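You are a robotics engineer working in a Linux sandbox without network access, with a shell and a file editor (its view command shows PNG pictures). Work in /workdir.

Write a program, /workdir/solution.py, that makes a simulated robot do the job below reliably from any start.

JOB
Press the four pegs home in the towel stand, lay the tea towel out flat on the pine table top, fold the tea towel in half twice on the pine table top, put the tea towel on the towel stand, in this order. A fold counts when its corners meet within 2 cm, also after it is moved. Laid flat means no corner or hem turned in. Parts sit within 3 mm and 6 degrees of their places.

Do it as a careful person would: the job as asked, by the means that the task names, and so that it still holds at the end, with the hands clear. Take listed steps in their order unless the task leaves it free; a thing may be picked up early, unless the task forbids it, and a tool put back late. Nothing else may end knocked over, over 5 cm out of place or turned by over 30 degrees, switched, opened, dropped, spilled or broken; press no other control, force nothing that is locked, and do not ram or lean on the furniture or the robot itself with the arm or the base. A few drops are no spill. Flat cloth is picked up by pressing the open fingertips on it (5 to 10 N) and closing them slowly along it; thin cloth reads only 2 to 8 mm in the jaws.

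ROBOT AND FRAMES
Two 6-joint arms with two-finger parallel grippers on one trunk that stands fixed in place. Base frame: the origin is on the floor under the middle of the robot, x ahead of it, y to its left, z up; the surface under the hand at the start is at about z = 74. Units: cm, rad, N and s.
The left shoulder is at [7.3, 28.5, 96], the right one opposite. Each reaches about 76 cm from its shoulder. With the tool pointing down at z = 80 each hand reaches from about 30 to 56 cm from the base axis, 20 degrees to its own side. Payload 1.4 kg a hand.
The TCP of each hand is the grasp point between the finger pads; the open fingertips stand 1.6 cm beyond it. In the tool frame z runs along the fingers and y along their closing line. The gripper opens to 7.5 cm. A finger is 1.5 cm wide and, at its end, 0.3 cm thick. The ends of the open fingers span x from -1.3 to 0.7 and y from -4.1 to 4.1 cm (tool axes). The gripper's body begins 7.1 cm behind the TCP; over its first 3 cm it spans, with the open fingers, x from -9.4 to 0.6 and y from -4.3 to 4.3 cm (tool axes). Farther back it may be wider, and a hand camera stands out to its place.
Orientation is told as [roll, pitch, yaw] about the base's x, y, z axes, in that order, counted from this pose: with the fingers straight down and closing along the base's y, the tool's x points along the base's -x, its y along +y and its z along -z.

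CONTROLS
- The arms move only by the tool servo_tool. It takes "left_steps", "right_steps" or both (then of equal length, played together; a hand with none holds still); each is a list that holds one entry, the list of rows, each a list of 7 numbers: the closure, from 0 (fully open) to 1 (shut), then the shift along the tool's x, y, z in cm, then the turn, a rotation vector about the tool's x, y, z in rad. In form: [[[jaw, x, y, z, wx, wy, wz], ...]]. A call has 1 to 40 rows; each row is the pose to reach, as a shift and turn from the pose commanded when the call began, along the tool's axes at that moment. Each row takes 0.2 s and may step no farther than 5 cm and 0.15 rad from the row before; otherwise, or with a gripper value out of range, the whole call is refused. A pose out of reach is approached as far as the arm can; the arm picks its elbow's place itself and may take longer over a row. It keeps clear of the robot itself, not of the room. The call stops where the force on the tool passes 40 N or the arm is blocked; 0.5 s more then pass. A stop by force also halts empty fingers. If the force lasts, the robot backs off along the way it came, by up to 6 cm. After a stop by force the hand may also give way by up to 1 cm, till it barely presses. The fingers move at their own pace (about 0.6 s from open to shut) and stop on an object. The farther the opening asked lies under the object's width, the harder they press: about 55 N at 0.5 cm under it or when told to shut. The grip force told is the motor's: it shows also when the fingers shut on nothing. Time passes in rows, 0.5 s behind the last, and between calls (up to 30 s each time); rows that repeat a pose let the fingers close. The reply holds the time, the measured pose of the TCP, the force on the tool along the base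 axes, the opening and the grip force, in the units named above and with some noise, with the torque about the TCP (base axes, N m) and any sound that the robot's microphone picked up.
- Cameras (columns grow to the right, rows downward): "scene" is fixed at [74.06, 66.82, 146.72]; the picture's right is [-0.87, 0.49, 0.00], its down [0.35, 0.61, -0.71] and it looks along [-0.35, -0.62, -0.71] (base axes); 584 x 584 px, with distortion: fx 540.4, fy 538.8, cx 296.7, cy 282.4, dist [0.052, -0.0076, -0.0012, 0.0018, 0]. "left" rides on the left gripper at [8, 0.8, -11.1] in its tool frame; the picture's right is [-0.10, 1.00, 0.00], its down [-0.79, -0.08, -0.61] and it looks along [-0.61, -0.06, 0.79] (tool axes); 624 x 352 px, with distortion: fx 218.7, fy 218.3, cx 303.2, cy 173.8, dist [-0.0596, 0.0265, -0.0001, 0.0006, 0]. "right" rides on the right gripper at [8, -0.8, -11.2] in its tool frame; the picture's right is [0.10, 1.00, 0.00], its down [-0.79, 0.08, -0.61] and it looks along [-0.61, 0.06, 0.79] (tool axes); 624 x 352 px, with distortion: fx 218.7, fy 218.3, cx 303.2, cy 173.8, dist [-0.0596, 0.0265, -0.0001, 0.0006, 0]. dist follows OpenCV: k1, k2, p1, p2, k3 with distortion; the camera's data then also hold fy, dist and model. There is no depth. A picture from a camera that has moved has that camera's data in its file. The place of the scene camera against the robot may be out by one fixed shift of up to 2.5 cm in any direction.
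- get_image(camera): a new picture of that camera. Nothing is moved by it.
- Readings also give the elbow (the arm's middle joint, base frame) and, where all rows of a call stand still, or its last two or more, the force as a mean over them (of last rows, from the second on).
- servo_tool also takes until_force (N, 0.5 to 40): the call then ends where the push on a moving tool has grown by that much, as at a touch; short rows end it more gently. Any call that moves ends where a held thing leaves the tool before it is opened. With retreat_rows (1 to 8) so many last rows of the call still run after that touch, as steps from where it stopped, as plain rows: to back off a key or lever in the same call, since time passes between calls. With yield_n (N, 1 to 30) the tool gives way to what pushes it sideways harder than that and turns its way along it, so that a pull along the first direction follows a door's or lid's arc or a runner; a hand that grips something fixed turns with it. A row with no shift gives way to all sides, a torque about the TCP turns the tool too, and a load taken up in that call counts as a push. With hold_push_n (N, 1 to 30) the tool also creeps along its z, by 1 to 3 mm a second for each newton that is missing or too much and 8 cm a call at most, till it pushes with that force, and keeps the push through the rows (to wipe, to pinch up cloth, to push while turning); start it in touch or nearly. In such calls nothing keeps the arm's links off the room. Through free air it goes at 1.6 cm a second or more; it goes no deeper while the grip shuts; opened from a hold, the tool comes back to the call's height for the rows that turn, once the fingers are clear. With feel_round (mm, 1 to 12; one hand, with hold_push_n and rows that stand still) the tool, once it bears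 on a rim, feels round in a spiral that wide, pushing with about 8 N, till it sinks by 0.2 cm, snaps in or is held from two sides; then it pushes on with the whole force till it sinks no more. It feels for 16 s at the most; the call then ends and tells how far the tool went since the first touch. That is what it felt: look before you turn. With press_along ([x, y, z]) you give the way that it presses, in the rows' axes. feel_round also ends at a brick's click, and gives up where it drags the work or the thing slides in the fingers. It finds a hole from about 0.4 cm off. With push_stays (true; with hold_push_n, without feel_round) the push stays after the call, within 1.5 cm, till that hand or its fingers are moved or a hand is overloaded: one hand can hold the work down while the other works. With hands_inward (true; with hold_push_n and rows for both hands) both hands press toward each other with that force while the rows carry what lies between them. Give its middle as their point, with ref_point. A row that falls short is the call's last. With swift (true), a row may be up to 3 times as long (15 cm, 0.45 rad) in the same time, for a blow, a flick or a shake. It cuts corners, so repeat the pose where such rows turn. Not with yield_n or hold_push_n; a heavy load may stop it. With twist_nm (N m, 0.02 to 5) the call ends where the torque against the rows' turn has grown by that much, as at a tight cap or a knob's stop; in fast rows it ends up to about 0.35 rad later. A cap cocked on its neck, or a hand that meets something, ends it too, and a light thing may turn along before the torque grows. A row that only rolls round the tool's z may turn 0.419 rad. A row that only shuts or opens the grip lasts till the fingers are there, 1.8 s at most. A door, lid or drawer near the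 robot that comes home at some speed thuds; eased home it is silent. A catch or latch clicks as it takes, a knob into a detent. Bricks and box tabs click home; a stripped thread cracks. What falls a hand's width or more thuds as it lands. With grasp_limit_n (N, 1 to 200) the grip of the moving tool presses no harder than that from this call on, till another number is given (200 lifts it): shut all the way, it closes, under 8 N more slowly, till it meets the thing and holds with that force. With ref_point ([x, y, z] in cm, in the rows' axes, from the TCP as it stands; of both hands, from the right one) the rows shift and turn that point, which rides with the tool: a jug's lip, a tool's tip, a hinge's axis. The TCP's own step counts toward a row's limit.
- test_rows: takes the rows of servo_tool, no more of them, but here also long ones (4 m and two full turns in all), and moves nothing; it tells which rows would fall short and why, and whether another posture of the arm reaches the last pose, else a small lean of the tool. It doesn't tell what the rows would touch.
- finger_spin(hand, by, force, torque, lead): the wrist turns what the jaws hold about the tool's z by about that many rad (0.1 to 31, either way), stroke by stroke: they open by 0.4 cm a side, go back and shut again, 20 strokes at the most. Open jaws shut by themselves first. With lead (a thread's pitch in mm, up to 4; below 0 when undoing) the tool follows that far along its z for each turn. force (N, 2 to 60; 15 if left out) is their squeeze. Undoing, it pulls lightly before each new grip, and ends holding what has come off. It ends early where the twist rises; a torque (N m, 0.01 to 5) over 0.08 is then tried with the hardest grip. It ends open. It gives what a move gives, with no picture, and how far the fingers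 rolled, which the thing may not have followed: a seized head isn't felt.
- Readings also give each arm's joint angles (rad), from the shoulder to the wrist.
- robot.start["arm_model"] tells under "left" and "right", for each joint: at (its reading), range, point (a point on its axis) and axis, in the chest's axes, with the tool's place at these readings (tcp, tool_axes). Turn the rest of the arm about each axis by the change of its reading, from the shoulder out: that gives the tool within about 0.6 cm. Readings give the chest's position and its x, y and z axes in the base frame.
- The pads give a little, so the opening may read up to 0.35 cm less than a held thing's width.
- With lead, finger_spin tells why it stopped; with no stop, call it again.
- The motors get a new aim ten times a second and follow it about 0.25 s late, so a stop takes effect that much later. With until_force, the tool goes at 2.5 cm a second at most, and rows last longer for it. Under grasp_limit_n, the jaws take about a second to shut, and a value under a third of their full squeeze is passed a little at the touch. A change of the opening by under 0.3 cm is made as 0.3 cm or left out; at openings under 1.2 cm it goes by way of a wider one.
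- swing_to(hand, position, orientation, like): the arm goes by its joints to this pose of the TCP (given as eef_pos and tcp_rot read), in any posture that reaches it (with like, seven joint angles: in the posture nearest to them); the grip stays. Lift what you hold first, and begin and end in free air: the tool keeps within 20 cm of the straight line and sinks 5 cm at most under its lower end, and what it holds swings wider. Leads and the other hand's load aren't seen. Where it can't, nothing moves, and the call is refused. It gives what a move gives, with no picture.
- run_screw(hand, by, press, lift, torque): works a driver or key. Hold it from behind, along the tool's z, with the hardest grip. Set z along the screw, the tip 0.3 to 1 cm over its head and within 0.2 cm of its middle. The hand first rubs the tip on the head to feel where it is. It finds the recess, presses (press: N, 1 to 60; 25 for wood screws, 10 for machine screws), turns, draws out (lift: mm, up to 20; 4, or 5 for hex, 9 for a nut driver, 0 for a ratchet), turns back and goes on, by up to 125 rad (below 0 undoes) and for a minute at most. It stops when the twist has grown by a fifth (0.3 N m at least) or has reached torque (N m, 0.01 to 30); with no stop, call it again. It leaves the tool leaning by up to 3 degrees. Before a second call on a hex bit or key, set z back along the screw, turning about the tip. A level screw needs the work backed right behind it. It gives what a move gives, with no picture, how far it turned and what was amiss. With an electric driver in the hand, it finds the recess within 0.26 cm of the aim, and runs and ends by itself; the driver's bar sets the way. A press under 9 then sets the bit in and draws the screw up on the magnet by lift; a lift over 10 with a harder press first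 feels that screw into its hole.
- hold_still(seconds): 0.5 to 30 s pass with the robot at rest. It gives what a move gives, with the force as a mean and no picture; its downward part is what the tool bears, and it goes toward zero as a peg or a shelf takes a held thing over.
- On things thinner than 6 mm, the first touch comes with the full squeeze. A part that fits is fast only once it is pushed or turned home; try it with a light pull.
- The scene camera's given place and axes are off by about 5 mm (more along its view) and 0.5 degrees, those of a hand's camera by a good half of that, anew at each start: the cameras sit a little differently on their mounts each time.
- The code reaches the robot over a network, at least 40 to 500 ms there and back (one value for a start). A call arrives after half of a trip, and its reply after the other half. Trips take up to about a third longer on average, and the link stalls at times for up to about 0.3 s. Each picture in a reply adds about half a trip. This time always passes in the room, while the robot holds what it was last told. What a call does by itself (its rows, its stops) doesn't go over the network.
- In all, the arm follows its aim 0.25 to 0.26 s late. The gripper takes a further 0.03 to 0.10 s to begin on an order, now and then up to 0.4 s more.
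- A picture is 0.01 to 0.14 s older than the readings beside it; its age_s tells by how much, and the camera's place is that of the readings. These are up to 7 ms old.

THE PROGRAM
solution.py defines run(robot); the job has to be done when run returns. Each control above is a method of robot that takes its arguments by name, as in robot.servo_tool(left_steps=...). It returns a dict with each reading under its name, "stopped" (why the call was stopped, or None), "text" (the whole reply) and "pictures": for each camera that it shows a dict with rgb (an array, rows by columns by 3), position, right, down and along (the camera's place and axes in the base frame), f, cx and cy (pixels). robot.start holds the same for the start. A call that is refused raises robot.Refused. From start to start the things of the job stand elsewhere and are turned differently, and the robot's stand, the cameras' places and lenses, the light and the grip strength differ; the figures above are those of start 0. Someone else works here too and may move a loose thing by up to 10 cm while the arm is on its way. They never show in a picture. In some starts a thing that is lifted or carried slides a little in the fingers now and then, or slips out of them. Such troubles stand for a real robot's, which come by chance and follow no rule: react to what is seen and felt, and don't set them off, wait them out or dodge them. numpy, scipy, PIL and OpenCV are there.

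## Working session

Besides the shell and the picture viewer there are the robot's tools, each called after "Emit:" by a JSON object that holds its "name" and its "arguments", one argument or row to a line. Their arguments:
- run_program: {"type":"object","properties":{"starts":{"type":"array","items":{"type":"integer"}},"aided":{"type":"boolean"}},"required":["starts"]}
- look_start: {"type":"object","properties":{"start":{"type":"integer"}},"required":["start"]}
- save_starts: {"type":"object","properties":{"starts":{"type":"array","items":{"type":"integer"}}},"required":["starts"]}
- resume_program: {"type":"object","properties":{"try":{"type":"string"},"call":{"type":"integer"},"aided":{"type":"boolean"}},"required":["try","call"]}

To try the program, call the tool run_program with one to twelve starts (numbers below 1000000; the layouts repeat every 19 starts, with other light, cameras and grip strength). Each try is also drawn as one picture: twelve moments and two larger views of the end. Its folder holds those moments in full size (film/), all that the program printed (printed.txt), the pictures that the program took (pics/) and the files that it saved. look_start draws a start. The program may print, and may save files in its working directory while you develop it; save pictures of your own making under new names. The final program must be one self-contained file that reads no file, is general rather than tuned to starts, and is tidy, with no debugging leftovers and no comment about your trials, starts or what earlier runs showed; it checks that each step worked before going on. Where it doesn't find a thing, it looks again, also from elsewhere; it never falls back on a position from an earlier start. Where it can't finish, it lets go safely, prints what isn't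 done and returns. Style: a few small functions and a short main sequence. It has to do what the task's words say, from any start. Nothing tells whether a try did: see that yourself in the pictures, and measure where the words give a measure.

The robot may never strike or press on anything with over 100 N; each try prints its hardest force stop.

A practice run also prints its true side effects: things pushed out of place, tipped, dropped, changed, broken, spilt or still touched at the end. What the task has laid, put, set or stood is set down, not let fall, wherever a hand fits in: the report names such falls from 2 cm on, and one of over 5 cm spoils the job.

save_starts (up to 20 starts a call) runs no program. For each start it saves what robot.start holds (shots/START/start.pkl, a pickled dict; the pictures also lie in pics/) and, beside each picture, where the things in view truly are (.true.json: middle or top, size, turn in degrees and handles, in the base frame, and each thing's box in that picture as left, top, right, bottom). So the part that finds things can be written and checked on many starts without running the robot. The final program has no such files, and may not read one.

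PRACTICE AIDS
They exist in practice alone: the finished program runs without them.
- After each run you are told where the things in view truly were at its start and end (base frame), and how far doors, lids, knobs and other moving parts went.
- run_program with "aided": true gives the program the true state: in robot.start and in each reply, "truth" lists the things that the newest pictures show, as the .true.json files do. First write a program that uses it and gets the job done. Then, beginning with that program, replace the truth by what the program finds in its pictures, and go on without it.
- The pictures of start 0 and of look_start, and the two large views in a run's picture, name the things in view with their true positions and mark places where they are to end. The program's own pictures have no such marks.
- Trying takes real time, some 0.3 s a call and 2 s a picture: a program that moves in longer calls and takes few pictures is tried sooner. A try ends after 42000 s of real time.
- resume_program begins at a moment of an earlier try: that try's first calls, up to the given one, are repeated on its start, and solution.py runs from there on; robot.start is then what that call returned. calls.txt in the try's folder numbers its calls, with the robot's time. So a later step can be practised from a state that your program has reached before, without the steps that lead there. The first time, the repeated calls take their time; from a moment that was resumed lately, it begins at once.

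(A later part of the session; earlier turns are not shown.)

View /workdir/view/a.png

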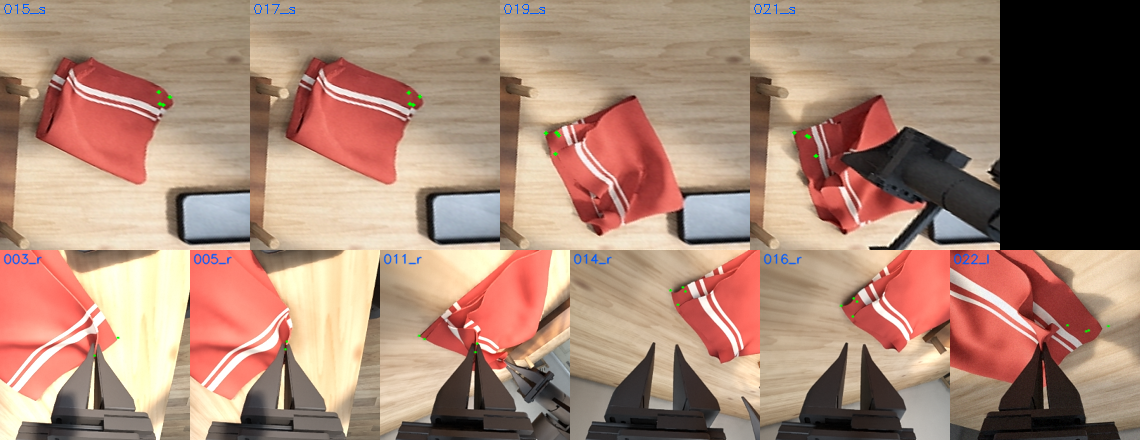

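```bash
cd /workdir; wc -l src/*.py dev/*.py; cat build.sh
```

```text
    77 src/p1_base.py
    93 src/p2_view.py
   114 src/p3_find.py
   160 src/p5_arm.py
    84 src/p6_cell.py
   150 src/p7_pegs.py
     6 src/p9_main.py
    12 dev/an.py
     8 dev/an2.py
    31 dev/c1.py
    21 dev/c2.py
    24 dev/c3.py
    23 dev/c4.py
    41 dev/c5.py
    72 dev/c6.py
     1 dev/cases.py
    57 dev/clib.py
    48 dev/debug.py
    27 dev/dv.py
    23 dev/e1.py
     6 dev/e2.py
   168 dev/flib.py
    28 dev/geo.py
    61 dev/glib.py
    25 dev/k1.py
    23 dev/k10.py
    11 dev/k11.py
     8 dev/k12.py
    27 dev/k2.py
    41 dev/k3.py
     3 dev/k4.py
    19 dev/k5.py
     3 dev/k6.py
    23 dev/k7.py
    20 dev/k8.py
     3 dev/k9.py
    36 dev/kin.py
   162 dev/klib.py
     8 dev/near.py
    18 dev/sh.py
    19 dev/sheet.py
     8 dev/stack.py
    19 dev/t1.py
    21 dev/t10.py
    13 dev/t11.py
    24 dev/t12.py
     8 dev/t13.py
    11 dev/t14.py
    28 dev/t15.py
    47 dev/t16.py
    13 dev/t17.py
    13 dev/t18.py
     3 dev/t19.py
    16 dev/t2.py
     9 dev/t20.py
    15 dev/t3.py
    12 dev/t4.py
    16 dev/t5.py
    42 dev/t6.py
    18 dev/t7.py
    14 dev/t8.py
     9 dev/t9.py
    16 dev/top.py
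    75 dev/track.py
    10 dev/tuck.py
    23 dev/x1.py
    15 dev/x2.py
    12 dev/x3.py
    46 dev/x4.py
    12 dev/x5.py
    85 dev/xlib.py
    11 dev/zoom.py
  2448 total
#!/bin/bash
cd /workdir; cat src/p*.py dev/debug.py "$@" > solution.py; python3 -m py_compile solution.py; date
```

```bash
cd /workdir; cat src/p1_base.py src/p2_view.py src/p5_arm.py
```

```text
"""Pegs into the towel stand, tea towel laid flat, folded twice and put on the stand."""
import contextlib
import copy
import itertools
import re
from functools import partial

import cv2
import numpy as np
from scipy.optimize import least_squares
from scipy.spatial.transform import Rotation

TABLE = 74.0
BOARD = TABLE + 1.7
BOARD_HALF, HOLE_HALF, HOLE_RADIUS = 14.0, 12.25, 0.92
PEG_LENGTH, PEG_RADIUS = 6.0, 0.9
UP = np.array([0.0, 0.0, 1.0])
DOWN = np.diag([-1.0, 1.0, -1.0])
RANDOM = np.random.default_rng(0)


class Trouble(Exception):
    """A step could not be done."""


# ---------------------------------------------------------------- geometry

def rot(vector):
    return Rotation.from_rotvec(np.array(vector, float)).as_matrix()


def rotvec(matrix):
    return Rotation.from_matrix(matrix).as_rotvec()


def norm(vector):
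    return np.linalg.norm(vector, axis=-1)


def unit(vector):
    return vector / (norm(vector)[..., None] + 1e-9)


def at(point, z):
    return np.array([point[0], point[1], z], float)


def way(degrees):
    """The level direction with this heading."""
    angle = np.radians(degrees)
    return np.stack([np.cos(angle), np.sin(angle), 0 * angle], -1)


def heading(vector):
    return np.degrees(np.arctan2(vector[1], vector[0]))


def motion(pivot, vector):
    """The turn by a rotation vector about pivot, as a 4 x 4 matrix."""
    matrix = np.eye(4)
    matrix[:3, :3] = rot(vector)
    matrix[:3, 3] = pivot - matrix[:3, :3] @ pivot
    return matrix


def moved(matrix, point, axes):
    return matrix[:3, :3] @ point + matrix[:3, 3], matrix[:3, :3] @ axes


def lean(towards, degrees):
    """The turn that swings downward fingers towards a heading."""
    return rot(way(towards - 90.0) * np.radians(degrees))


def hand(facing):
    """Fingers straight down, the hand's camera looking towards this heading."""
    return rot(UP * np.radians(facing)) @ DOWN


# ---------------------------------------------------------------- pictures

class View:
    """A picture with the place of its camera."""

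    def __init__(self, picture):
        self.rgb = picture["rgb"].astype(np.float32)
        self.eye = np.array(picture["position"], float)
        self.axes = np.array([picture[k] for k in ("right", "down", "along")], float)
        self.focal, self.middle = np.array([picture["f"], picture["fy"]]), np.array([picture["cx"], picture["cy"]])
        self.dist = picture["dist"]
        self.hidden = np.zeros(self.rgb.shape[:2], np.uint8)

    def corrected(self, error, shift=0.0):
        view, (eye, axes) = copy.copy(self), moved(error, self.eye, self.axes.T)
        view.eye, view.axes = eye + shift, axes.T
        return view

    def project(self, points):
        local = (np.asarray(points) - self.eye) @ self.axes.T
        depth = np.maximum(local[..., 2], 1e-3)
        x, y = np.clip(local[..., 0] / depth, -3, 3), np.clip(local[..., 1] / depth, -3, 3)
        k1, k2, p1, p2, k3 = self.dist
        r2 = np.minimum(x * x + y * y, 3.5)
        gain = 1 + r2 * (k1 + r2 * (k2 + r2 * k3))
        u = x * gain + 2 * p1 * x * y + p2 * (r2 + 2 * x * x)
        v = y * gain + 2 * p2 * x * y + p1 * (r2 + 2 * y * y)
        return np.stack([u, v], -1) * self.focal + self.middle

    def slide(self, points, z):
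        """The points moved along their lines of sight to the height z."""
        rays = np.asarray(points) - self.eye
        return self.eye + rays * (z - self.eye[2]) / rays[..., 2:]

    def hide(self, points, margin=7):
        """Marks the convex hull of the points as not to be looked at."""
        hull = cv2.convexHull(np.round(self.project(points)).astype(np.int32))
        cv2.fillConvexPoly(self.hidden, hull, 1)
        cv2.polylines(self.hidden, [hull], True, 1, margin)

    def tones(self, blur):
        """The blurred colours over the brightness around them; not a number where hidden."""
        around = cv2.blur(cv2.blur(self.rgb.mean(2), (31, 31)), (31, 31)) + 20
        tones = cv2.GaussianBlur(self.rgb, (0, 0), blur) / around[..., None]
        tones[self.hidden > 0] = np.nan
        return tones


def sample(image, pixels):
    pixels = pixels.astype(np.float32)
    return cv2.remap(image, pixels[..., 0], pixels[..., 1], cv2.INTER_LINEAR, borderValue=(np.nan,) * 4)


def edge_merit(view, outlines, merit, blur):
    """How well each point of each convex outline lies on an edge; merit judges the tones inside and outside."""
    pixels, tones = view.project(outlines), view.tones(blur)
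    outward = unit(np.gradient(pixels, axis=1)[..., ::-1] * [1, -1])
    sense = np.sign(((pixels - pixels.mean(1, keepdims=True)) * outward).sum((1, 2)))
    outward *= 1.4 * blur * sense[:, None, None]
    return np.nan_to_num(merit(sample(tones, pixels - outward), sample(tones, pixels + outward)))


def fit(view, outline, merit, guess, spread, blur=2.0, count=3000):
    """Searches guess +- spread for the values whose outline lies best on edges. Gives them and their merit."""
    guess, spread = np.array(guess, float), np.array(spread, float)
    tries = guess + spread * RANDOM.uniform(-1, 1, (count, len(guess)))
    for width in np.geomspace(blur, 0.8, 9):
        merits = edge_merit(view, outline(tries), merit, width).mean(1)
        best = tries[np.argsort(-merits)[:24]]
        pick = RANDOM.integers(0, len(best), (3, 600))
        tries = best[pick[0] // 2] + 0.6 * (best[pick[1]] - best[pick[2]])
        tries += 0.008 * width * spread * RANDOM.normal(size=tries.shape)
        tries = np.clip(np.r_[best, tries], guess - spread, guess + spread)
    note(view, outline(best[:1])[0], merits.max(), best[0])
    return best[0], merits.max()


def black_inside(inside, outside):
    return np.tanh(np.maximum(0.8 - inside.sum(-1) / (outside.sum(-1) + 1e-3), 0) / 0.3)


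def browner_inside(inside, outside):
    return np.tanh((outside - inside) @ [-0.1, 0.6, 0.5] / 0.2)


def any_edge(inside, outside):
    return np.tanh(norm(outside - inside) / 0.4)


def note(*a):
    pass


# ---------------------------------------------------------------- the arms

FINGER = 1.6
STIFFNESS = 1900.0, 7800.0, 7800.0


class Arm:
    """One arm. A pose is a pair of the TCP's place and the tool's axes, corrected for the wrist's measured twist."""

    def __init__(self, robot, side):
        self.robot, self.side, self.state = robot, side, robot.start
        self.root = at(robot.start["arm_model"][side]["point"][0], robot.start["chest position"][2])
        self.twist, self.jaw = np.zeros(3), float(self.width() < 7)
        self.command, self.sounds = self.reading(), ""

    def width(self):
        return self.state[self.side + "_gripper_width"]

    def reading(self):
        turn = Rotation.from_euler("xyz", self.state[self.side + "_tcp_rot"]).as_matrix() @ DOWN
        return np.array(self.state[self.side + "_eef_pos"], float), turn

    def joints(self, point, turn):
        """For a pose: the places of shoulder, wrist and hub, and the axes of the two joints between the last two."""
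        hub = point - 16.55 * turn[:, 2] - 4.4 * turn[:, 0]
        out = unit(at(hub - self.root, 0))
        across = np.cross(UP, out)
        down = unit(turn[:, 2] - across * (turn[:, 2] @ across))
        return self.root + 2 * out, hub - 7.4 * down, hub, across, np.cross(across, down)

    def reaches(self, point, turn, margin=1.5):
        point, turn = self.as_read(point, turn)
        shoulder, wrist, hub, across, back = self.joints(point, turn)
        span, out = min(norm(wrist - shoulder), 51.5), np.cross(across, UP)
        forearm = np.arctan2((wrist - shoulder)[2], (wrist - shoulder) @ out) - np.arccos((span - 62 / span) / 50.4)
        pitch = np.arctan2((hub - wrist) @ out, (wrist - hub)[2])
        return span < 51.45 - margin and forearm - pitch < 0.17 and back @ turn[:, 0] > np.cos(2.0)

    def error(self, point, turn, twist):
        """What takes a pose as read to the true one if the wrist's joints are off by twist.

        The readings are right in place, though not in angle, for fingers that point straight down ahead."""
        def bend(point, turn):
            _, wrist, hub, across, back = self.joints(point, turn)
            return motion(wrist, twist[1] * across) @ motion(hub, twist[0] * back + twist[2] * turn[:, 2])

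        ahead, error = self.root + [35, 0, -15], bend(point, turn)
        error[:3, 3] += ahead - moved(bend(ahead, DOWN), ahead, DOWN)[0]
        return error

    def as_true(self, point, turn):
        return moved(self.error(point, turn, self.twist), point, turn)

    def as_read(self, point, turn):
        pose = point, turn
        for _ in range(2):
            pose = moved(np.linalg.inv(self.error(*pose, self.twist)), point, turn)
        return pose

    def pose(self):
        return self.as_true(*self.reading())

    def goal(self):
        return self.as_true(*self.command)

    def outward(self, point, tilt):
        """The pose at point whose fingers lean away from the shoulder by tilt."""
        facing = heading(np.asarray(point) - self.root)
        return np.array(point, float), lean(facing, tilt) @ hand(facing)

    def least_tilt(self, point, least=5):
        return next((t for t in range(least, 60, 2) if self.reaches(*self.outward(point, t))), 60)

    def pressing(self, point, turn, force):
        """The pose to command so that the soft joints press straight down with force at this pose."""
        shoulder, wrist = self.joints(point, turn)[:2]
        pose = point, turn
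        for pivot, stiffness in zip((wrist, self.state[self.side + "_elbow"], shoulder), STIFFNESS):
            pose = moved(motion(pivot, np.cross(point - pivot, -force * UP) / stiffness), *pose)
        return pose

    def rows(self, poses, jaws):
        (origin, axes), rows = self.command, []
        for k, pose in enumerate(poses):
            point, turn = self.command = self.as_read(*pose)
            self.jaw = jaws[k] if k < len(jaws) else self.jaw
            rows.append([self.jaw, *(axes.T @ (point - origin)), *rotvec(axes.T @ turn)])
        return [rows]

    def move(self, *poses, **options):
        move({self: poses}, **options)

    def grip(self, jaw):
        self.move(self.goal(), jaw=jaw)

    def shift(self, vector, **options):
        point, turn = self.goal()
        self.move((point + vector, turn), **options)

    def anchor(self):
        """In free air: makes the commanded pose known again."""
        point, turn = self.command = self.reading()
        angles = Rotation.from_matrix(turn @ DOWN).as_euler("xyz")
        self.state = self.robot.swing_to(hand=self.side, position=list(point), orientation=list(angles),
                                         like=self.state[self.side + "_joint angles"])

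    def look(self):
        view = View(self.robot.get_image(camera=self.side)["pictures"][self.side])
        point, turn = self.reading()
        parts = [itertools.product((-9, -0.2), (-5.3, 5.3), (-7, -10))]
        for side in (-1, 1):
            inner = side * self.width() / 2
            parts.append([*itertools.product((-1.3, 0.8), (inner, inner + side * 0.4), [1.8]),
                          *itertools.product((-4, 0.8), (inner, inner + side * 2.6), [-6]),
                          *itertools.product((-9, 0.5), (inner - side * 2, inner + side * 2.6), [-7.5])])
        for part in parts:
            view.hide(point + np.array(list(part)) @ turn.T)
        return view.corrected(self.error(point, turn, self.twist))


def play(paths, jaws=None, **options):
    """Runs one row for each pose of each arm's path, with the jaws listed for it. Gives the rows left, and why."""
    count = max(map(len, paths.values()))
    for first in range(0, count, 40):
        steps = {arm.side + "_steps": arm.rows(path[first:first + 40], (jaws or {}).get(arm, [])[first:])
                 for arm, path in paths.items()}
        reply = next(iter(paths)).robot.servo_tool(**steps, **options)
        for arm in paths:
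            arm.state = reply
            arm.sounds += reply.get("heard") or ""
        why = reply["stopped"] or next((f"{key}: {reply[key]}" for key in reply if "out of reach" in key), None)
        if why:
            for arm in paths:
                arm.command = arm.reading()
            row = re.search(r"row (\d+)", why)
            return max(count - first - int(row[1] if row else 1), 1), why
    return 0, None


def between(first, last, share):
    return first[0] + share * (last[0] - first[0]), first[1] @ rot(share * rotvec(first[1].T @ last[1]))


def move(stations, jaw=None, step=4.0, rest=1, patience=3):
    """Takes the arms together through their lists of poses, in straight lines; goes on after a harmless stop."""
    paths = {arm: [arm.goal()] for arm in stations}
    for poses in zip(*stations.values()):
        legs = [(path[-1], pose) for path, pose in zip(paths.values(), poses)]
        count = 1 + int(max(max(norm(b[0] - a[0]) / step, norm(rotvec(a[1].T @ b[1])) / 0.13) for a, b in legs))
        for path, leg in zip(paths.values(), legs):
            path += [between(*leg, (i + 1) / count) for i in range(count)]
    left, why = play({arm: path[1:] + path[-1:] * rest for arm, path in paths.items()},
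                     None if jaw is None else {arm: [jaw] for arm in paths})
    if why and max(norm(arm.goal()[0] - path[-1][0]) for arm, path in paths.items()) + 2 * ("reach" not in why) > 1:
        patience -= 1 if "reach" in why or "left the tool" in why else 2
        if patience < 0:
            raise Trouble(why)
        move({arm: path[-max(left - rest, 1):] for arm, path in paths.items()}, None, step + 0.1, rest, patience)
```

```bash
cd /workdir; cat dev/debug.py dev/clib.py dev/klib.py
```

```text
# ---- dev wrapper
import pickle, time, traceback
np.set_printoptions(precision=2, suppress=True, linewidth=200)
DBG = dict(n=0, clock=0, truth=None, fits=[], views=[], calls=0)
LOG = open('log.txt', 'w')
def truth(name):
    return [t for t in DBG['truth'] or [] if t['name'] == name and 'centre' in t]
def log(*a):
    print(f"{DBG['clock']:6.1f} c{DBG['calls']} p{DBG['n']}", *[round(float(x), 2) if isinstance(x, (float, np.floating)) else (x.round(2).tolist() if isinstance(x, np.ndarray) else x) for x in a], file=LOG, flush=True)
def note(view, outline, merit, x):
    DBG['fits'].append((DBG['n'], view.project(outline), float(merit), np.array(x)))
class Spy:
    def __init__(s, robot): s.r = robot; s.start = robot.start; s.Refused = robot.Refused; DBG['truth'] = robot.start.get('truth')
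    def __getattr__(s, name):
        def f(**kw):
            r = getattr(s.r, name)(**kw); DBG['clock'] = r.get('clock', DBG['clock']); DBG['calls'] += 1
            if name == 'get_image': DBG['truth'] = r.get('truth')
            if r.get('heard') or r.get('stopped'): log('  !!', name, r.get('heard'), r.get('stopped'))
            for k in r:
                if 'out of reach' in k: log('  !!', k, r[k])
            return r
        return f
def _spy_view(f):
    def g(self, *a, **k):
        v = f(self, *a, **k); DBG['n'] += 1
        d = dict(v.__dict__); d['rgb'] = v.rgb.astype(np.uint8); d['truth'] = DBG['truth']; d['clock'] = DBG['clock']
        if isinstance(self, Arm): d['pose'] = self.pose(); d['width'] = self.width(); d['q'] = self.state[self.side + '_joint angles']; d['read'] = self.reading()
        pickle.dump(d, open(f"v{DBG['n']:03d}_{getattr(self, 'side', 'scene')}.pkl", 'wb'))
        return v
    return g
Arm.look = _spy_view(Arm.look); Cell.scene = _spy_view(Cell.scene)
_run = run
def run(robot):
    t = time.time()
    try:
        (experiment if 'experiment' in globals() else _run)(Spy(robot))
    except Exception:
        log(traceback.format_exc()); print(traceback.format_exc().splitlines()[-1][:150])
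    pickle.dump(DBG['fits'], open('fits.pk', 'wb')); print('real s', int(time.time() - t))
def pegs_near(arm):
    P = truth('pine peg')
    if not P: return ''
    p, R = arm.pose(); t = min(P, key=lambda t: norm(t['centre'] - p)); c = np.array(t['centre']); S = truth('towel stand'); d = ''
    if S:
        H = square([*S[0]['centre'][:2], S[0]['yaw']], HOLE_HALF, BOARD); d = H[norm(H - c).argmin()] - c; d = d[:2].round(2).tolist() if norm(d[:2]) < 3 else ''
    return f"[true {t['centre']} tilt {t['tilt']} inhand {(R.T @ (c - p)).round(1).tolist()} tohole {d}]"


# ---- cloth experiments
CAL = {0: ([47.95, 27.23, -3.31], [[0.04, -0.32, 0.12], [-1.0, -2.45, 2.97], [0.42, -0.54, -2.44]], [0.77, 0.48, -0.97]),
       10: ([51.86, 29.41, 15.08], [[0.03, 0.24, -0.2], [0.26, 3.63, 0.51], [1.71, 1.23, -2.2]], [-0.34, 0.19, -0.4]),
       11: ([51.69, 37.25, -10.38], [[0.09, -0.06, -0.09], [-1.71, -2.7, -1.34], [-0.53, 5.72, -1.86]], [1.24, -1.28, -0.17]),
       12: ([51.42, 35.05, 18.93], [[-0.22, -0.02, 0.34], [0.33, -3.1, 0.7], [0.34, 2.33, -1.18]], [-0.01, -0.02, -0.34]),
       2: ([50.01, 41.83, 8.02], [[0.16, -0.0, -0.01], [-2.04, -1.5, 0.56], [2.08, -1.09, -5.65]], [0.74, -0.22, -0.2]),
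       8: ([50.16, 30.68, 17.93], [[0.08, 0.16, 0.46], [-1.02, 2.84, 1.76], [1.26, -1.53, -2.0]], [-0.6, 0.74, -0.46]),
       9: ([50.64, 35.45, -5.15], [[-0.12, 0.17, -0.27], [0.53, 2.58, -1.02], [0.99, 2.95, -0.11]], [-0.13, -0.29, -0.1])}
def resumed(robot, start=None):
    robot.start = dict(robot.start, **{'chest position': [0, 0, 96.0], 'arm_model': {h: {'point': [[6.0, y, -4.09]]} for h, y in (('left', 30.), ('right', -30.))}})
    cell = Cell(robot); pic = robot.get_image(camera='scene')['pictures']['scene']; eye = np.array(pic['position'])
    if start is None:
        c = truth('towel stand')[0]['centre']; start = min(CAL, key=lambda s: norm(np.array(CAL[s][0][:2]) - c[:2]))
    stand, tw, shift = CAL[start]; tw = np.radians(tw)
    cell.stand, cell.scene_error = np.array(stand), (motion(eye, tw[0]), np.array(shift)); cell.left.twist, cell.right.twist = tw[1:]
    for arm in (cell.left, cell.right):
        arm.jaw = float(arm.width() < 0.8) or 1 - arm.width() / 7.5
        arm.command = arm.reading()
    return cell
def corners():
    return np.array(truth('tea towel')[0]['own_corners'])
def report(cell, name, *hands):
    cell.scene(); T = truth('tea towel'); n = DBG['n']
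    for arm in hands: arm.look()
    if not T: T = truth('tea towel')
    tips = [(a.pose()[0] + FINGER * a.pose()[1][:, 2]).round(1).tolist() + [a.width()] for a in (cell.left, cell.right)]
    log(name, f'v{n}', *([np.array(T[0]['own_corners']), 'open', T[0]['lies_open'], 'top', T[0]['top_z'], {k: v for k, v in T[0].items() if k not in ('name', 'centre', 'corners', 'top_z', 'own_corners', 'lies_open', 'box')} or ''] if T else []), 'tips', tips)
def cpose(arm, tip, along, side, forward=0):
    facing = along - 90
    turn = lean(along, forward) @ lean(facing, side) @ hand(facing)
    return tip - FINGER * turn[:, 2], turn
def creach(arm, tip, along, side=15, forward=0, margin=1.0):
    for f in range(int(forward), 95, 2):
        p = cpose(arm, tip, along, side, f)
        if arm.reaches(*p, margin): return p
    log('no reach', arm.side, tip); return cpose(arm, tip, along, side, forward)
def ppose(arm, tip, facing, least=5, bias=0):
    for t in range(least, 48, 2):
        turn = lean(facing + 90, bias) @ lean(facing, t) @ hand(facing); p = tip - FINGER * turn[:, 2], turn
        if arm.reaches(p[0] + 3 * UP, turn, 1.0): return p
    log('no pinch reach', arm.side, tip, facing); return p
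def pinch(poses, jaw=0.55, force=7, looks=False, lift=3):
    move({a: [(p + 3 * UP, R)] for a, (p, R) in poses.items()}, jaw)
    move({a: [(p + 0.5 * UP, R), a.pressing(p - 0.3 * UP, R, force)] for a, (p, R) in poses.items()}, step=1.5)
    for a in poses:
        if looks: a.look()
    log('pressed', *[(a.pose()[0] - poses[a][0]).round(1) for a in poses], 'roll', *[np.degrees(a.pose()[1][2, 1]).round(1) for a in poses])
    steps = {a.side + '_steps': [[[j, 0, 0, 0, 0, 0, 0] for j in ((2 * jaw + 1) / 3, (jaw + 2) / 3, 1, 1)]] for a in poses}
    r = next(iter(poses)).robot.servo_tool(**steps)
    for a in poses: a.state, a.jaw = r, 1.0
    w = [a.width() for a in poses]
    for _ in range(3):
        try: move({a: [(p + lift * UP, R)] for a, (p, R) in poses.items()}, step=2); break
        except Trouble: pass
    log('pinched', w, [a.width() for a in poses])


# ---- fold experiments
def tipof(a): p, T = a.pose(); return p + FINGER * T[:, 2]
def sure(stations, *a, **k):
    for _ in range(3):
        try: return move(stations, *a, **k)
        except Trouble as e:
            if 'left the tool' not in str(e): raise
def reach(arm, tip, turn, margin=1.0, towards=None):
    out = heading(tip - arm.root) if towards is None else towards
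    for t in sorted(range(-30, 80, 2), key=abs):
        T = lean(out, t) @ turn
        if arm.reaches(tip - FINGER * T[:, 2], T, margin): return tip - FINGER * T[:, 2], T
    log('no reach', arm.side, tip); return tip - FINGER * turn[:, 2], turn
def pinch_pose(arm, edge, inward, facing, inset=2.8, gap=1.0, bias=3):
    """edge: point on the hem; inward: closing heading"""
    tip = at(edge, 74) + (inset - gap) / 2 * way(inward); arm.opening = inset + gap
    for t in sorted(range(-20, 46, 2), key=abs):
        T = lean(inward, bias) @ lean(facing, t) @ hand(facing); p = tip - FINGER * T[:, 2] - 0.3 * T[:, 0] * 0
        if arm.reaches(p + 3 * UP, T, 1.0) and arm.reaches(p, T, 1.0): log('pinch pose', arm.side, tip, 'tilt', t); return p, T
    log('no pinch reach', arm.side, tip, facing); return p, T
def do_pinch(poses, force=8, looks=False, lift=3):
    arms = list(poses); robot = arms[0].robot
    for a in arms: a.jaw = 1 - a.opening / 7.5
    move({a: [(p + 5 * UP, T), (p + 2.5 * UP, T)] for a, (p, T) in poses.items()})
    move({a: [(p + 0.5 * UP, T), a.pressing(p - 0.3 * UP, T, force)] for a, (p, T) in poses.items()}, step=1.5)
    if looks:
        for a in arms: a.look()
    land = [(a.pose()[0] - poses[a][0]).round(1) for a in arms]
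    r = robot.servo_tool(**{a.side + '_steps': [[[j, 0, 0, 0, 0, 0, 0] for j in [*np.linspace(a.jaw, 1, 5)[1:], 1]]] for a in arms})
    for a in arms: a.state, a.jaw = r, 1.0
    w = [a.width() for a in arms]
    sure({a: [(p + lift * UP, T)] for a, (p, T) in poses.items()}, step=2)
    log('pinched', w, [a.width() for a in arms], 'land', *land)
def state(cell, name, *hands):
    cell.scene(); n = DBG['n']; T = truth('tea towel')
    for arm in hands: arm.look(); T = T or truth('tea towel')
    c = np.array(T[0]['own_corners'])
    log(name, f'v{n}', (c - [0, 0, 74]).round(1), 'open', T[0]['lies_open'], 'top', round(T[0]['top_z'] - 74, 1), 'AD BC AB CD', np.array([norm(c[i] - c[j]) for i, j in ((0, 3), (1, 2), (0, 1), (2, 3))]).round(1), 'tips', *[(tipof(a) - [0, 0, 74]).round(1) for a in (cell.left, cell.right)], [cell.left.width(), cell.right.width()])
    return c
def towel_frame(c):
    u = unit(at(c[2] + c[3] - c[0] - c[1], 0)); return u, np.cross(UP, u), heading(u)
import json
OUT = open('data.jsonl', 'w')
def rec(**k):
    print(json.dumps({a: (np.round(b, 2).tolist() if isinstance(b, (np.ndarray, float)) else b) for a, b in k.items()} | dict(n=DBG['n'])), file=OUT, flush=True)
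def go(*ps, **k): sure({a: [p[a] for p in ps] for a in ps[0]}, **k)
def grab(cell, specs, tries=3):
    """specs: arm -> function(attempt) giving a pinch pose"""
    todo = list(specs)
    for attempt in range(tries):
        do_pinch({a: specs[a](attempt) for a in todo}); todo = [a for a in specs if a.width() < 0.06]
        if not todo: return attempt
        cell.scene()
    raise Trouble('no grip')
def let_go(arms, jaw=0.6, up=8):
    move({a: [a.goal()] for a in arms}, jaw)
    move({a: [(a.goal()[0] + up * UP, a.goal()[1])] for a in arms}, step=2)
def rel(c, tips, th): return (np.array(c) - tips) @ np.array([way(th), way(th + 90), UP]).T
def reach(arm, tip, turn, margin=2.5, towards=None):
    out = heading(tip - arm.root) if towards is None else towards
    for m in (margin, 1.0):
        for t in sorted(range(-30, 70, 2), key=abs):
            T = lean(out, t) @ turn
            if arm.reaches(tip - FINGER * T[:, 2], T, m): return tip - FINGER * T[:, 2], T
    log('no reach', arm.side, tip); return tip - FINGER * turn[:, 2], turn
def pinch_pose(arm, edge, inward, facing, inset=2.8, gap=0.8, bias=3, least=0):
    tip = at(edge, 74) + (inset - gap) / 2 * way(inward); arm.opening = inset + gap
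    for m in (2.0, 1.0):
        for t in sorted(range(-20, 40, 2), key=lambda t: abs(t - least)):
            T = lean(inward, bias) @ lean(facing, t) @ hand(facing); p = tip - FINGER * T[:, 2]
            if arm.reaches(p + 3 * UP, T, m) and arm.reaches(p, T, m): log('pinch pose', arm.side, tip, 'tilt', t, m); return p, T
    log('no pinch reach', arm.side, tip, facing); return p, T
def lay_flat(cell, fl=45, rl=15):
    L, R = cell.left, cell.right
    move({L: [ppose(L, np.array([40, -8, 88.]), -70)], R: [ppose(R, np.array([46, -38, 90.]), -45)]}, 0.5)
    c = state(cell, 'gathered'); u, v, t0 = towel_frame(c); ri = 2.7
    n = grab(cell, {L: lambda k: pinch_pose(L, corners()[0] - (1.6 + 0.3 * k) * v, t0 + 10, t0 - 80, 2.6, 1.0), R: lambda k: pinch_pose(R, corners()[1], 45, -45, ri + 0.3 * k)})
    c = state(cell, 'gripped'); rec(kind='grip', n_try=n, w=[L.width(), R.width()], rel=rel(c[:2], [tipof(L), tipof(R)], 0))
    th = 12; o = np.array([46.0, -21, 74]); u, v = way(th), way(th + 90); half = 15.6
    def both(d, h, f=None):
        f = min(np.interp(d, [-10, 28], [58, 88]), np.interp(h, [20, 33, 41], [55, 80, 90])) if f is None else f
        return {L: creach(L, o + d * u + half * v + h * UP, th, 12 + 23 * min(h / 20, 1), f), R: creach(R, o + d * u - half * v + h * UP, th, 0, f)}
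    go(both(3, 20, 20), both(0, 44), both(-8, 44), step=2.5, rest=8)
    rows = [both(*p) for p in [(4, 44), (17, 43), (28, 41), (28, 41), (28, 33), (26, 24), (23, 22)]]
    play({a: [r[a] for r in rows] for a in (L, R)}, swift=True)
    cell.scene(); far = (corners()[[3, 2]] - o) @ u
    def down(d, h, k):
        return {L: creach(L, o + d * u + half * v + h * UP, th, 12, fl), R: reach(R, o + d * u - half * v + h * UP, lean(th + 45, rl + (35 - rl) * k) @ hand(th - 45))}
    go(both(14, 19, 45), down(7, 12, 0.7), down(2.5, 6, 0.2), down(0, 1.5, 0), step=3); tips = np.array([tipof(L), tipof(R)])
    let_go([L, R]); c = state(cell, 'flat', L, R); T = truth('tea towel')[0]
    rec(kind='flat', fl=fl, rl=rl, far=far, open=T['lies_open'], top=T['top_z'] - 74, length=norm(c[[3, 2]] - c[:2]), wide=norm(c[0] - c[1]), cz=c[:2, 2] - 74, rel=rel(c[:2], tips, th))
def fold_one(cell, fl=15, f=2.8):
    L, R = cell.left, cell.right
    cell.scene(); c = corners(); u, v, th = towel_frame(c); li = ri = 2.6
    n = grab(cell, {L: lambda k: pinch_pose(L, corners()[0], th - 45, th - 135, li + 0.3 * k), R: lambda k: pinch_pose(R, corners()[1], th + 45, th - 45, ri + 0.3 * k)})
    c = state(cell, 'gripped'); rec(kind='grip2', n_try=n, w=[L.width(), R.width()], rel=rel(c[:2], [tipof(L), tipof(R)], th))
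    half = 17 - 0.707 * li + 0.2
    def pair(o, t, d, h, f=0, k=0):
        o = at(o, 74)
        return {L: reach(L, o + d * way(t) + half * way(t + 90) + h * UP, lean(t, f) @ lean(t - 45, fl * k) @ hand(t - 90 - 45 * k)), R: reach(R, o + d * way(t) - half * way(t + 90) + h * UP, lean(t, f) @ lean(t + 45, fl * k) @ hand(t - 90 + 45 * k))}
    o0, N, t1 = (c[0] + c[1]) / 2, np.array([45.5, -20.]), 28
    go(pair(o0, th, 4, 20, 20), pair(N, t1, 0, 42, 55), step=2.5, rest=5)
    go(pair(N, t1, -2, 40, 55), pair(N, t1, 2, 37, 55), pair(N, t1, 8, 33, 55), pair(N, t1, 16, 25, 50), pair(N, t1, 23, 18, 45), pair(N, t1, 18, 14, 35), pair(N, t1, 13, 9, 20, 0.3), step=2)
    c = state(cell, 'back'); t2 = heading(c[3] - c[2]) - 90; M = (c[2] + c[3]) / 2; e = 0.707 * f
    go(pair(M, t2, e + 5, 4.5, 10, 0.8), pair(M, t2, e + 2, 2, 0, 1), pair(M, t2, e, 1.6, 0, 1), step=1.5); tips = np.array([tipof(L), tipof(R)])
    let_go([L, R]); c = state(cell, 'folded', L, R)
    rec(kind='fold', fl=fl, rel=rel(c[:2], tips, t2), miss=rel(c[:2], c[[3, 2]], t2))
def fold_two(cell, t2=-3, Q=(45, -16), fl=15, f=3.4, lf=-35):
    L, R = cell.left, cell.right
    cell.scene(); c = corners(); v = unit(at(c[3] - c[2], 0)); th = heading(v) - 90; u = way(th); ri = 3.4
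    end = c[3] + 19.6 * u
    move({L: [(at(L.goal()[0], 88), L.goal()[1]), reach(L, at(end, 88), hand(lf))], R: [(at(R.goal()[0], 90), R.goal()[1]), reach(R, np.array([40, -24, 90.]), hand(th + 45))]})
    def pairpoint():
        c = corners(); w = way(th - 45); p = (c[0] + c[3]) / 2; return p + w * (min(c[0] @ w, c[3] @ w) - p @ w), abs((c[0] - c[3]) @ w)
    n = grab(cell, {L: lambda k: pinch_pose(L, end - 1.3 * v, lf - 90, lf, 3.0, 1.2), R: lambda k: pinch_pose(R, pairpoint()[0], th - 45, th + 45, 2.8 + pairpoint()[1] + 0.3 * k, least=10)})
    c = state(cell, 'gripped', L, R); rec(kind='grip3', n_try=n, w=[L.width(), R.width()], rel=rel(c[[0, 3]], tipof(R), th - 90))
    span = (tipof(L) - tipof(R)) @ u + 0.5; t0 = th - 90; e = 0.707 * f
    def pair(o, t, d, h, f=0, k=0):
        o = at(o, 74) + e * way(t + 90)
        return {L: reach(L, o + d * way(t) + span * way(t + 90) + h * UP, lean(t, f) @ hand(lf + 0.5 * (t - t0))), R: reach(R, o + d * way(t) + h * UP, lean(t, f) @ lean(t + 45, fl * k) @ hand(t + 135 - 25 * (1 - k)))}
    go(pair(c[3], t0, 8, 18, 15, 0.5), pair(c[3], t0, 10, 30, 30), pair(Q, t2, 0, 36, 45), step=2.5, rest=5)
    state(cell, 'hang')
    go(pair(Q, t2, -2, 34, 45), pair(Q, t2, 2, 31, 45), pair(Q, t2, 8, 27, 45), pair(Q, t2, 14, 21, 45), pair(Q, t2, 20, 15, 40), step=2)
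    state(cell, 'half')
    go(pair(Q, t2, 16, 12, 30), pair(Q, t2, 12, 8.5, 20, 0.3), step=2)
    c = state(cell, 'back', L, R); M = (c[1] + c[2]) / 2
    go(pair(M, t2, e + 5, 5, 10, 0.8), pair(M, t2, e + 2, 2.5, 0, 1), pair(M, t2, e, 2.0, 0, 1), step=1.5); tip = tipof(R)
    let_go([L, R]); c = state(cell, 'folded2', L, R)
    rec(kind='fold2', rel=rel(c[[0, 3]], tip, t2), miss=rel(c, c.mean(0), t2), worst=norm(c[:, None] - c).max())
    cell.park(R)
def transport(cell, t2=-3, inset=4.5):
    L = cell.left; cell.scene(); c = corners(); w = way(t2 + 45); p = c.mean(0); p = p + w * ((c @ w).min() - p @ w)
    L.move((at(L.goal()[0], 88), L.goal()[1]), reach(L, at(p, 86), hand(t2 - 45)))
    n = grab(cell, {L: lambda k: pinch_pose(L, p, t2 + 45, t2 - 45, inset + 0.3 * k)})
    c = state(cell, 'gripped', L); rec(kind='grip4', n_try=n, w=L.width(), rel=rel(c, tipof(L), t2 + 45))
    S = truth('towel stand')[0]; yaw = (S['yaw'] + 45) % 90 - 45; S = at(S['centre'], BOARD); dl = yaw + 25
    def one(o, t, d, h, f): return {L: reach(L, o + d * way(t) + h * UP, lean(t, f) @ hand(t - 90))}
    go(one(at(p, 74), t2 + 48, 9, 14, 20), one(at(p, 74), t2 + 48, 12, 32, 40), step=2.5)
    state(cell, 'hang')
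    go(one(S, dl, 12, 30, 45), one(S, dl, 14, 25, 45), step=2.5, rest=4)
    state(cell, 'over')
    go(one(S, dl, 11, 21, 45), one(S, dl, 5, 17, 35), one(S, dl, -3, 9, 25), one(S, dl, -8.5, 2, 15), step=2)
    let_go([L], 0.65); cell.park(L); c = state(cell, 'stand')
    rec(kind='stand', miss=rel(c, c.mean(0), dl), worst=norm(c[:, None] - c).max(), centre=np.array(truth('tea towel')[0]['centre']) - S)
def carry_two(cell, o, th, t2=-3, Q=(45, -16), fl=15, f=3.4, lf=-35):
    L, R = cell.left, cell.right; u = way(th)
    span = (tipof(L) - tipof(R)) @ u + 0.5; t0 = th - 90; e = 0.707 * f; log('span', span)
    def pair(o, t, d, h, f=0, k=0):
        o = at(o, 74) + e * way(t + 90)
        return {L: reach(L, o + d * way(t) + span * way(t + 90) + h * UP, lean(t, f) @ lean(t - 90, 18) @ hand(lf + 0.5 * (t - t0))), R: reach(R, o + d * way(t) + h * UP, lean(t, f) @ lean(t + 90, 5) @ lean(t + 45, fl * k) @ hand(t + 108 + 20 * k))}
    go(pair(o, t0, 8, 18, 15, 0.5), pair(o, t0, 10, 30, 30), pair(Q, t2, 0, 36, 45), step=2.5, rest=5)
    state(cell, 'hang')
    go(pair(Q, t2, -2, 34, 45), pair(Q, t2, 2, 31, 45), pair(Q, t2, 8, 27, 45), pair(Q, t2, 14, 21, 45), pair(Q, t2, 20, 15, 40), step=2)
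    state(cell, 'half')
    go(pair(Q, t2, 16, 12, 30), pair(Q, t2, 12, 8.5, 20, 0.3), step=2)
    c = state(cell, 'back', L, R); M = (c[1] + c[2]) / 2
    go(pair(M, t2, e + 5, 5, 10, 0.8), pair(M, t2, e + 2, 2.5, 0, 1), pair(M, t2, e, 2.0, 0, 1), step=1.5); tip = tipof(R)
    let_go([L, R]); c = state(cell, 'folded2', L, R)
    rec(kind='fold2', rel=rel(c[[0, 3]], tip, t2), miss=rel(c, c.mean(0), t2), worst=norm(c[:, None] - c).max())
    cell.park(R)
```

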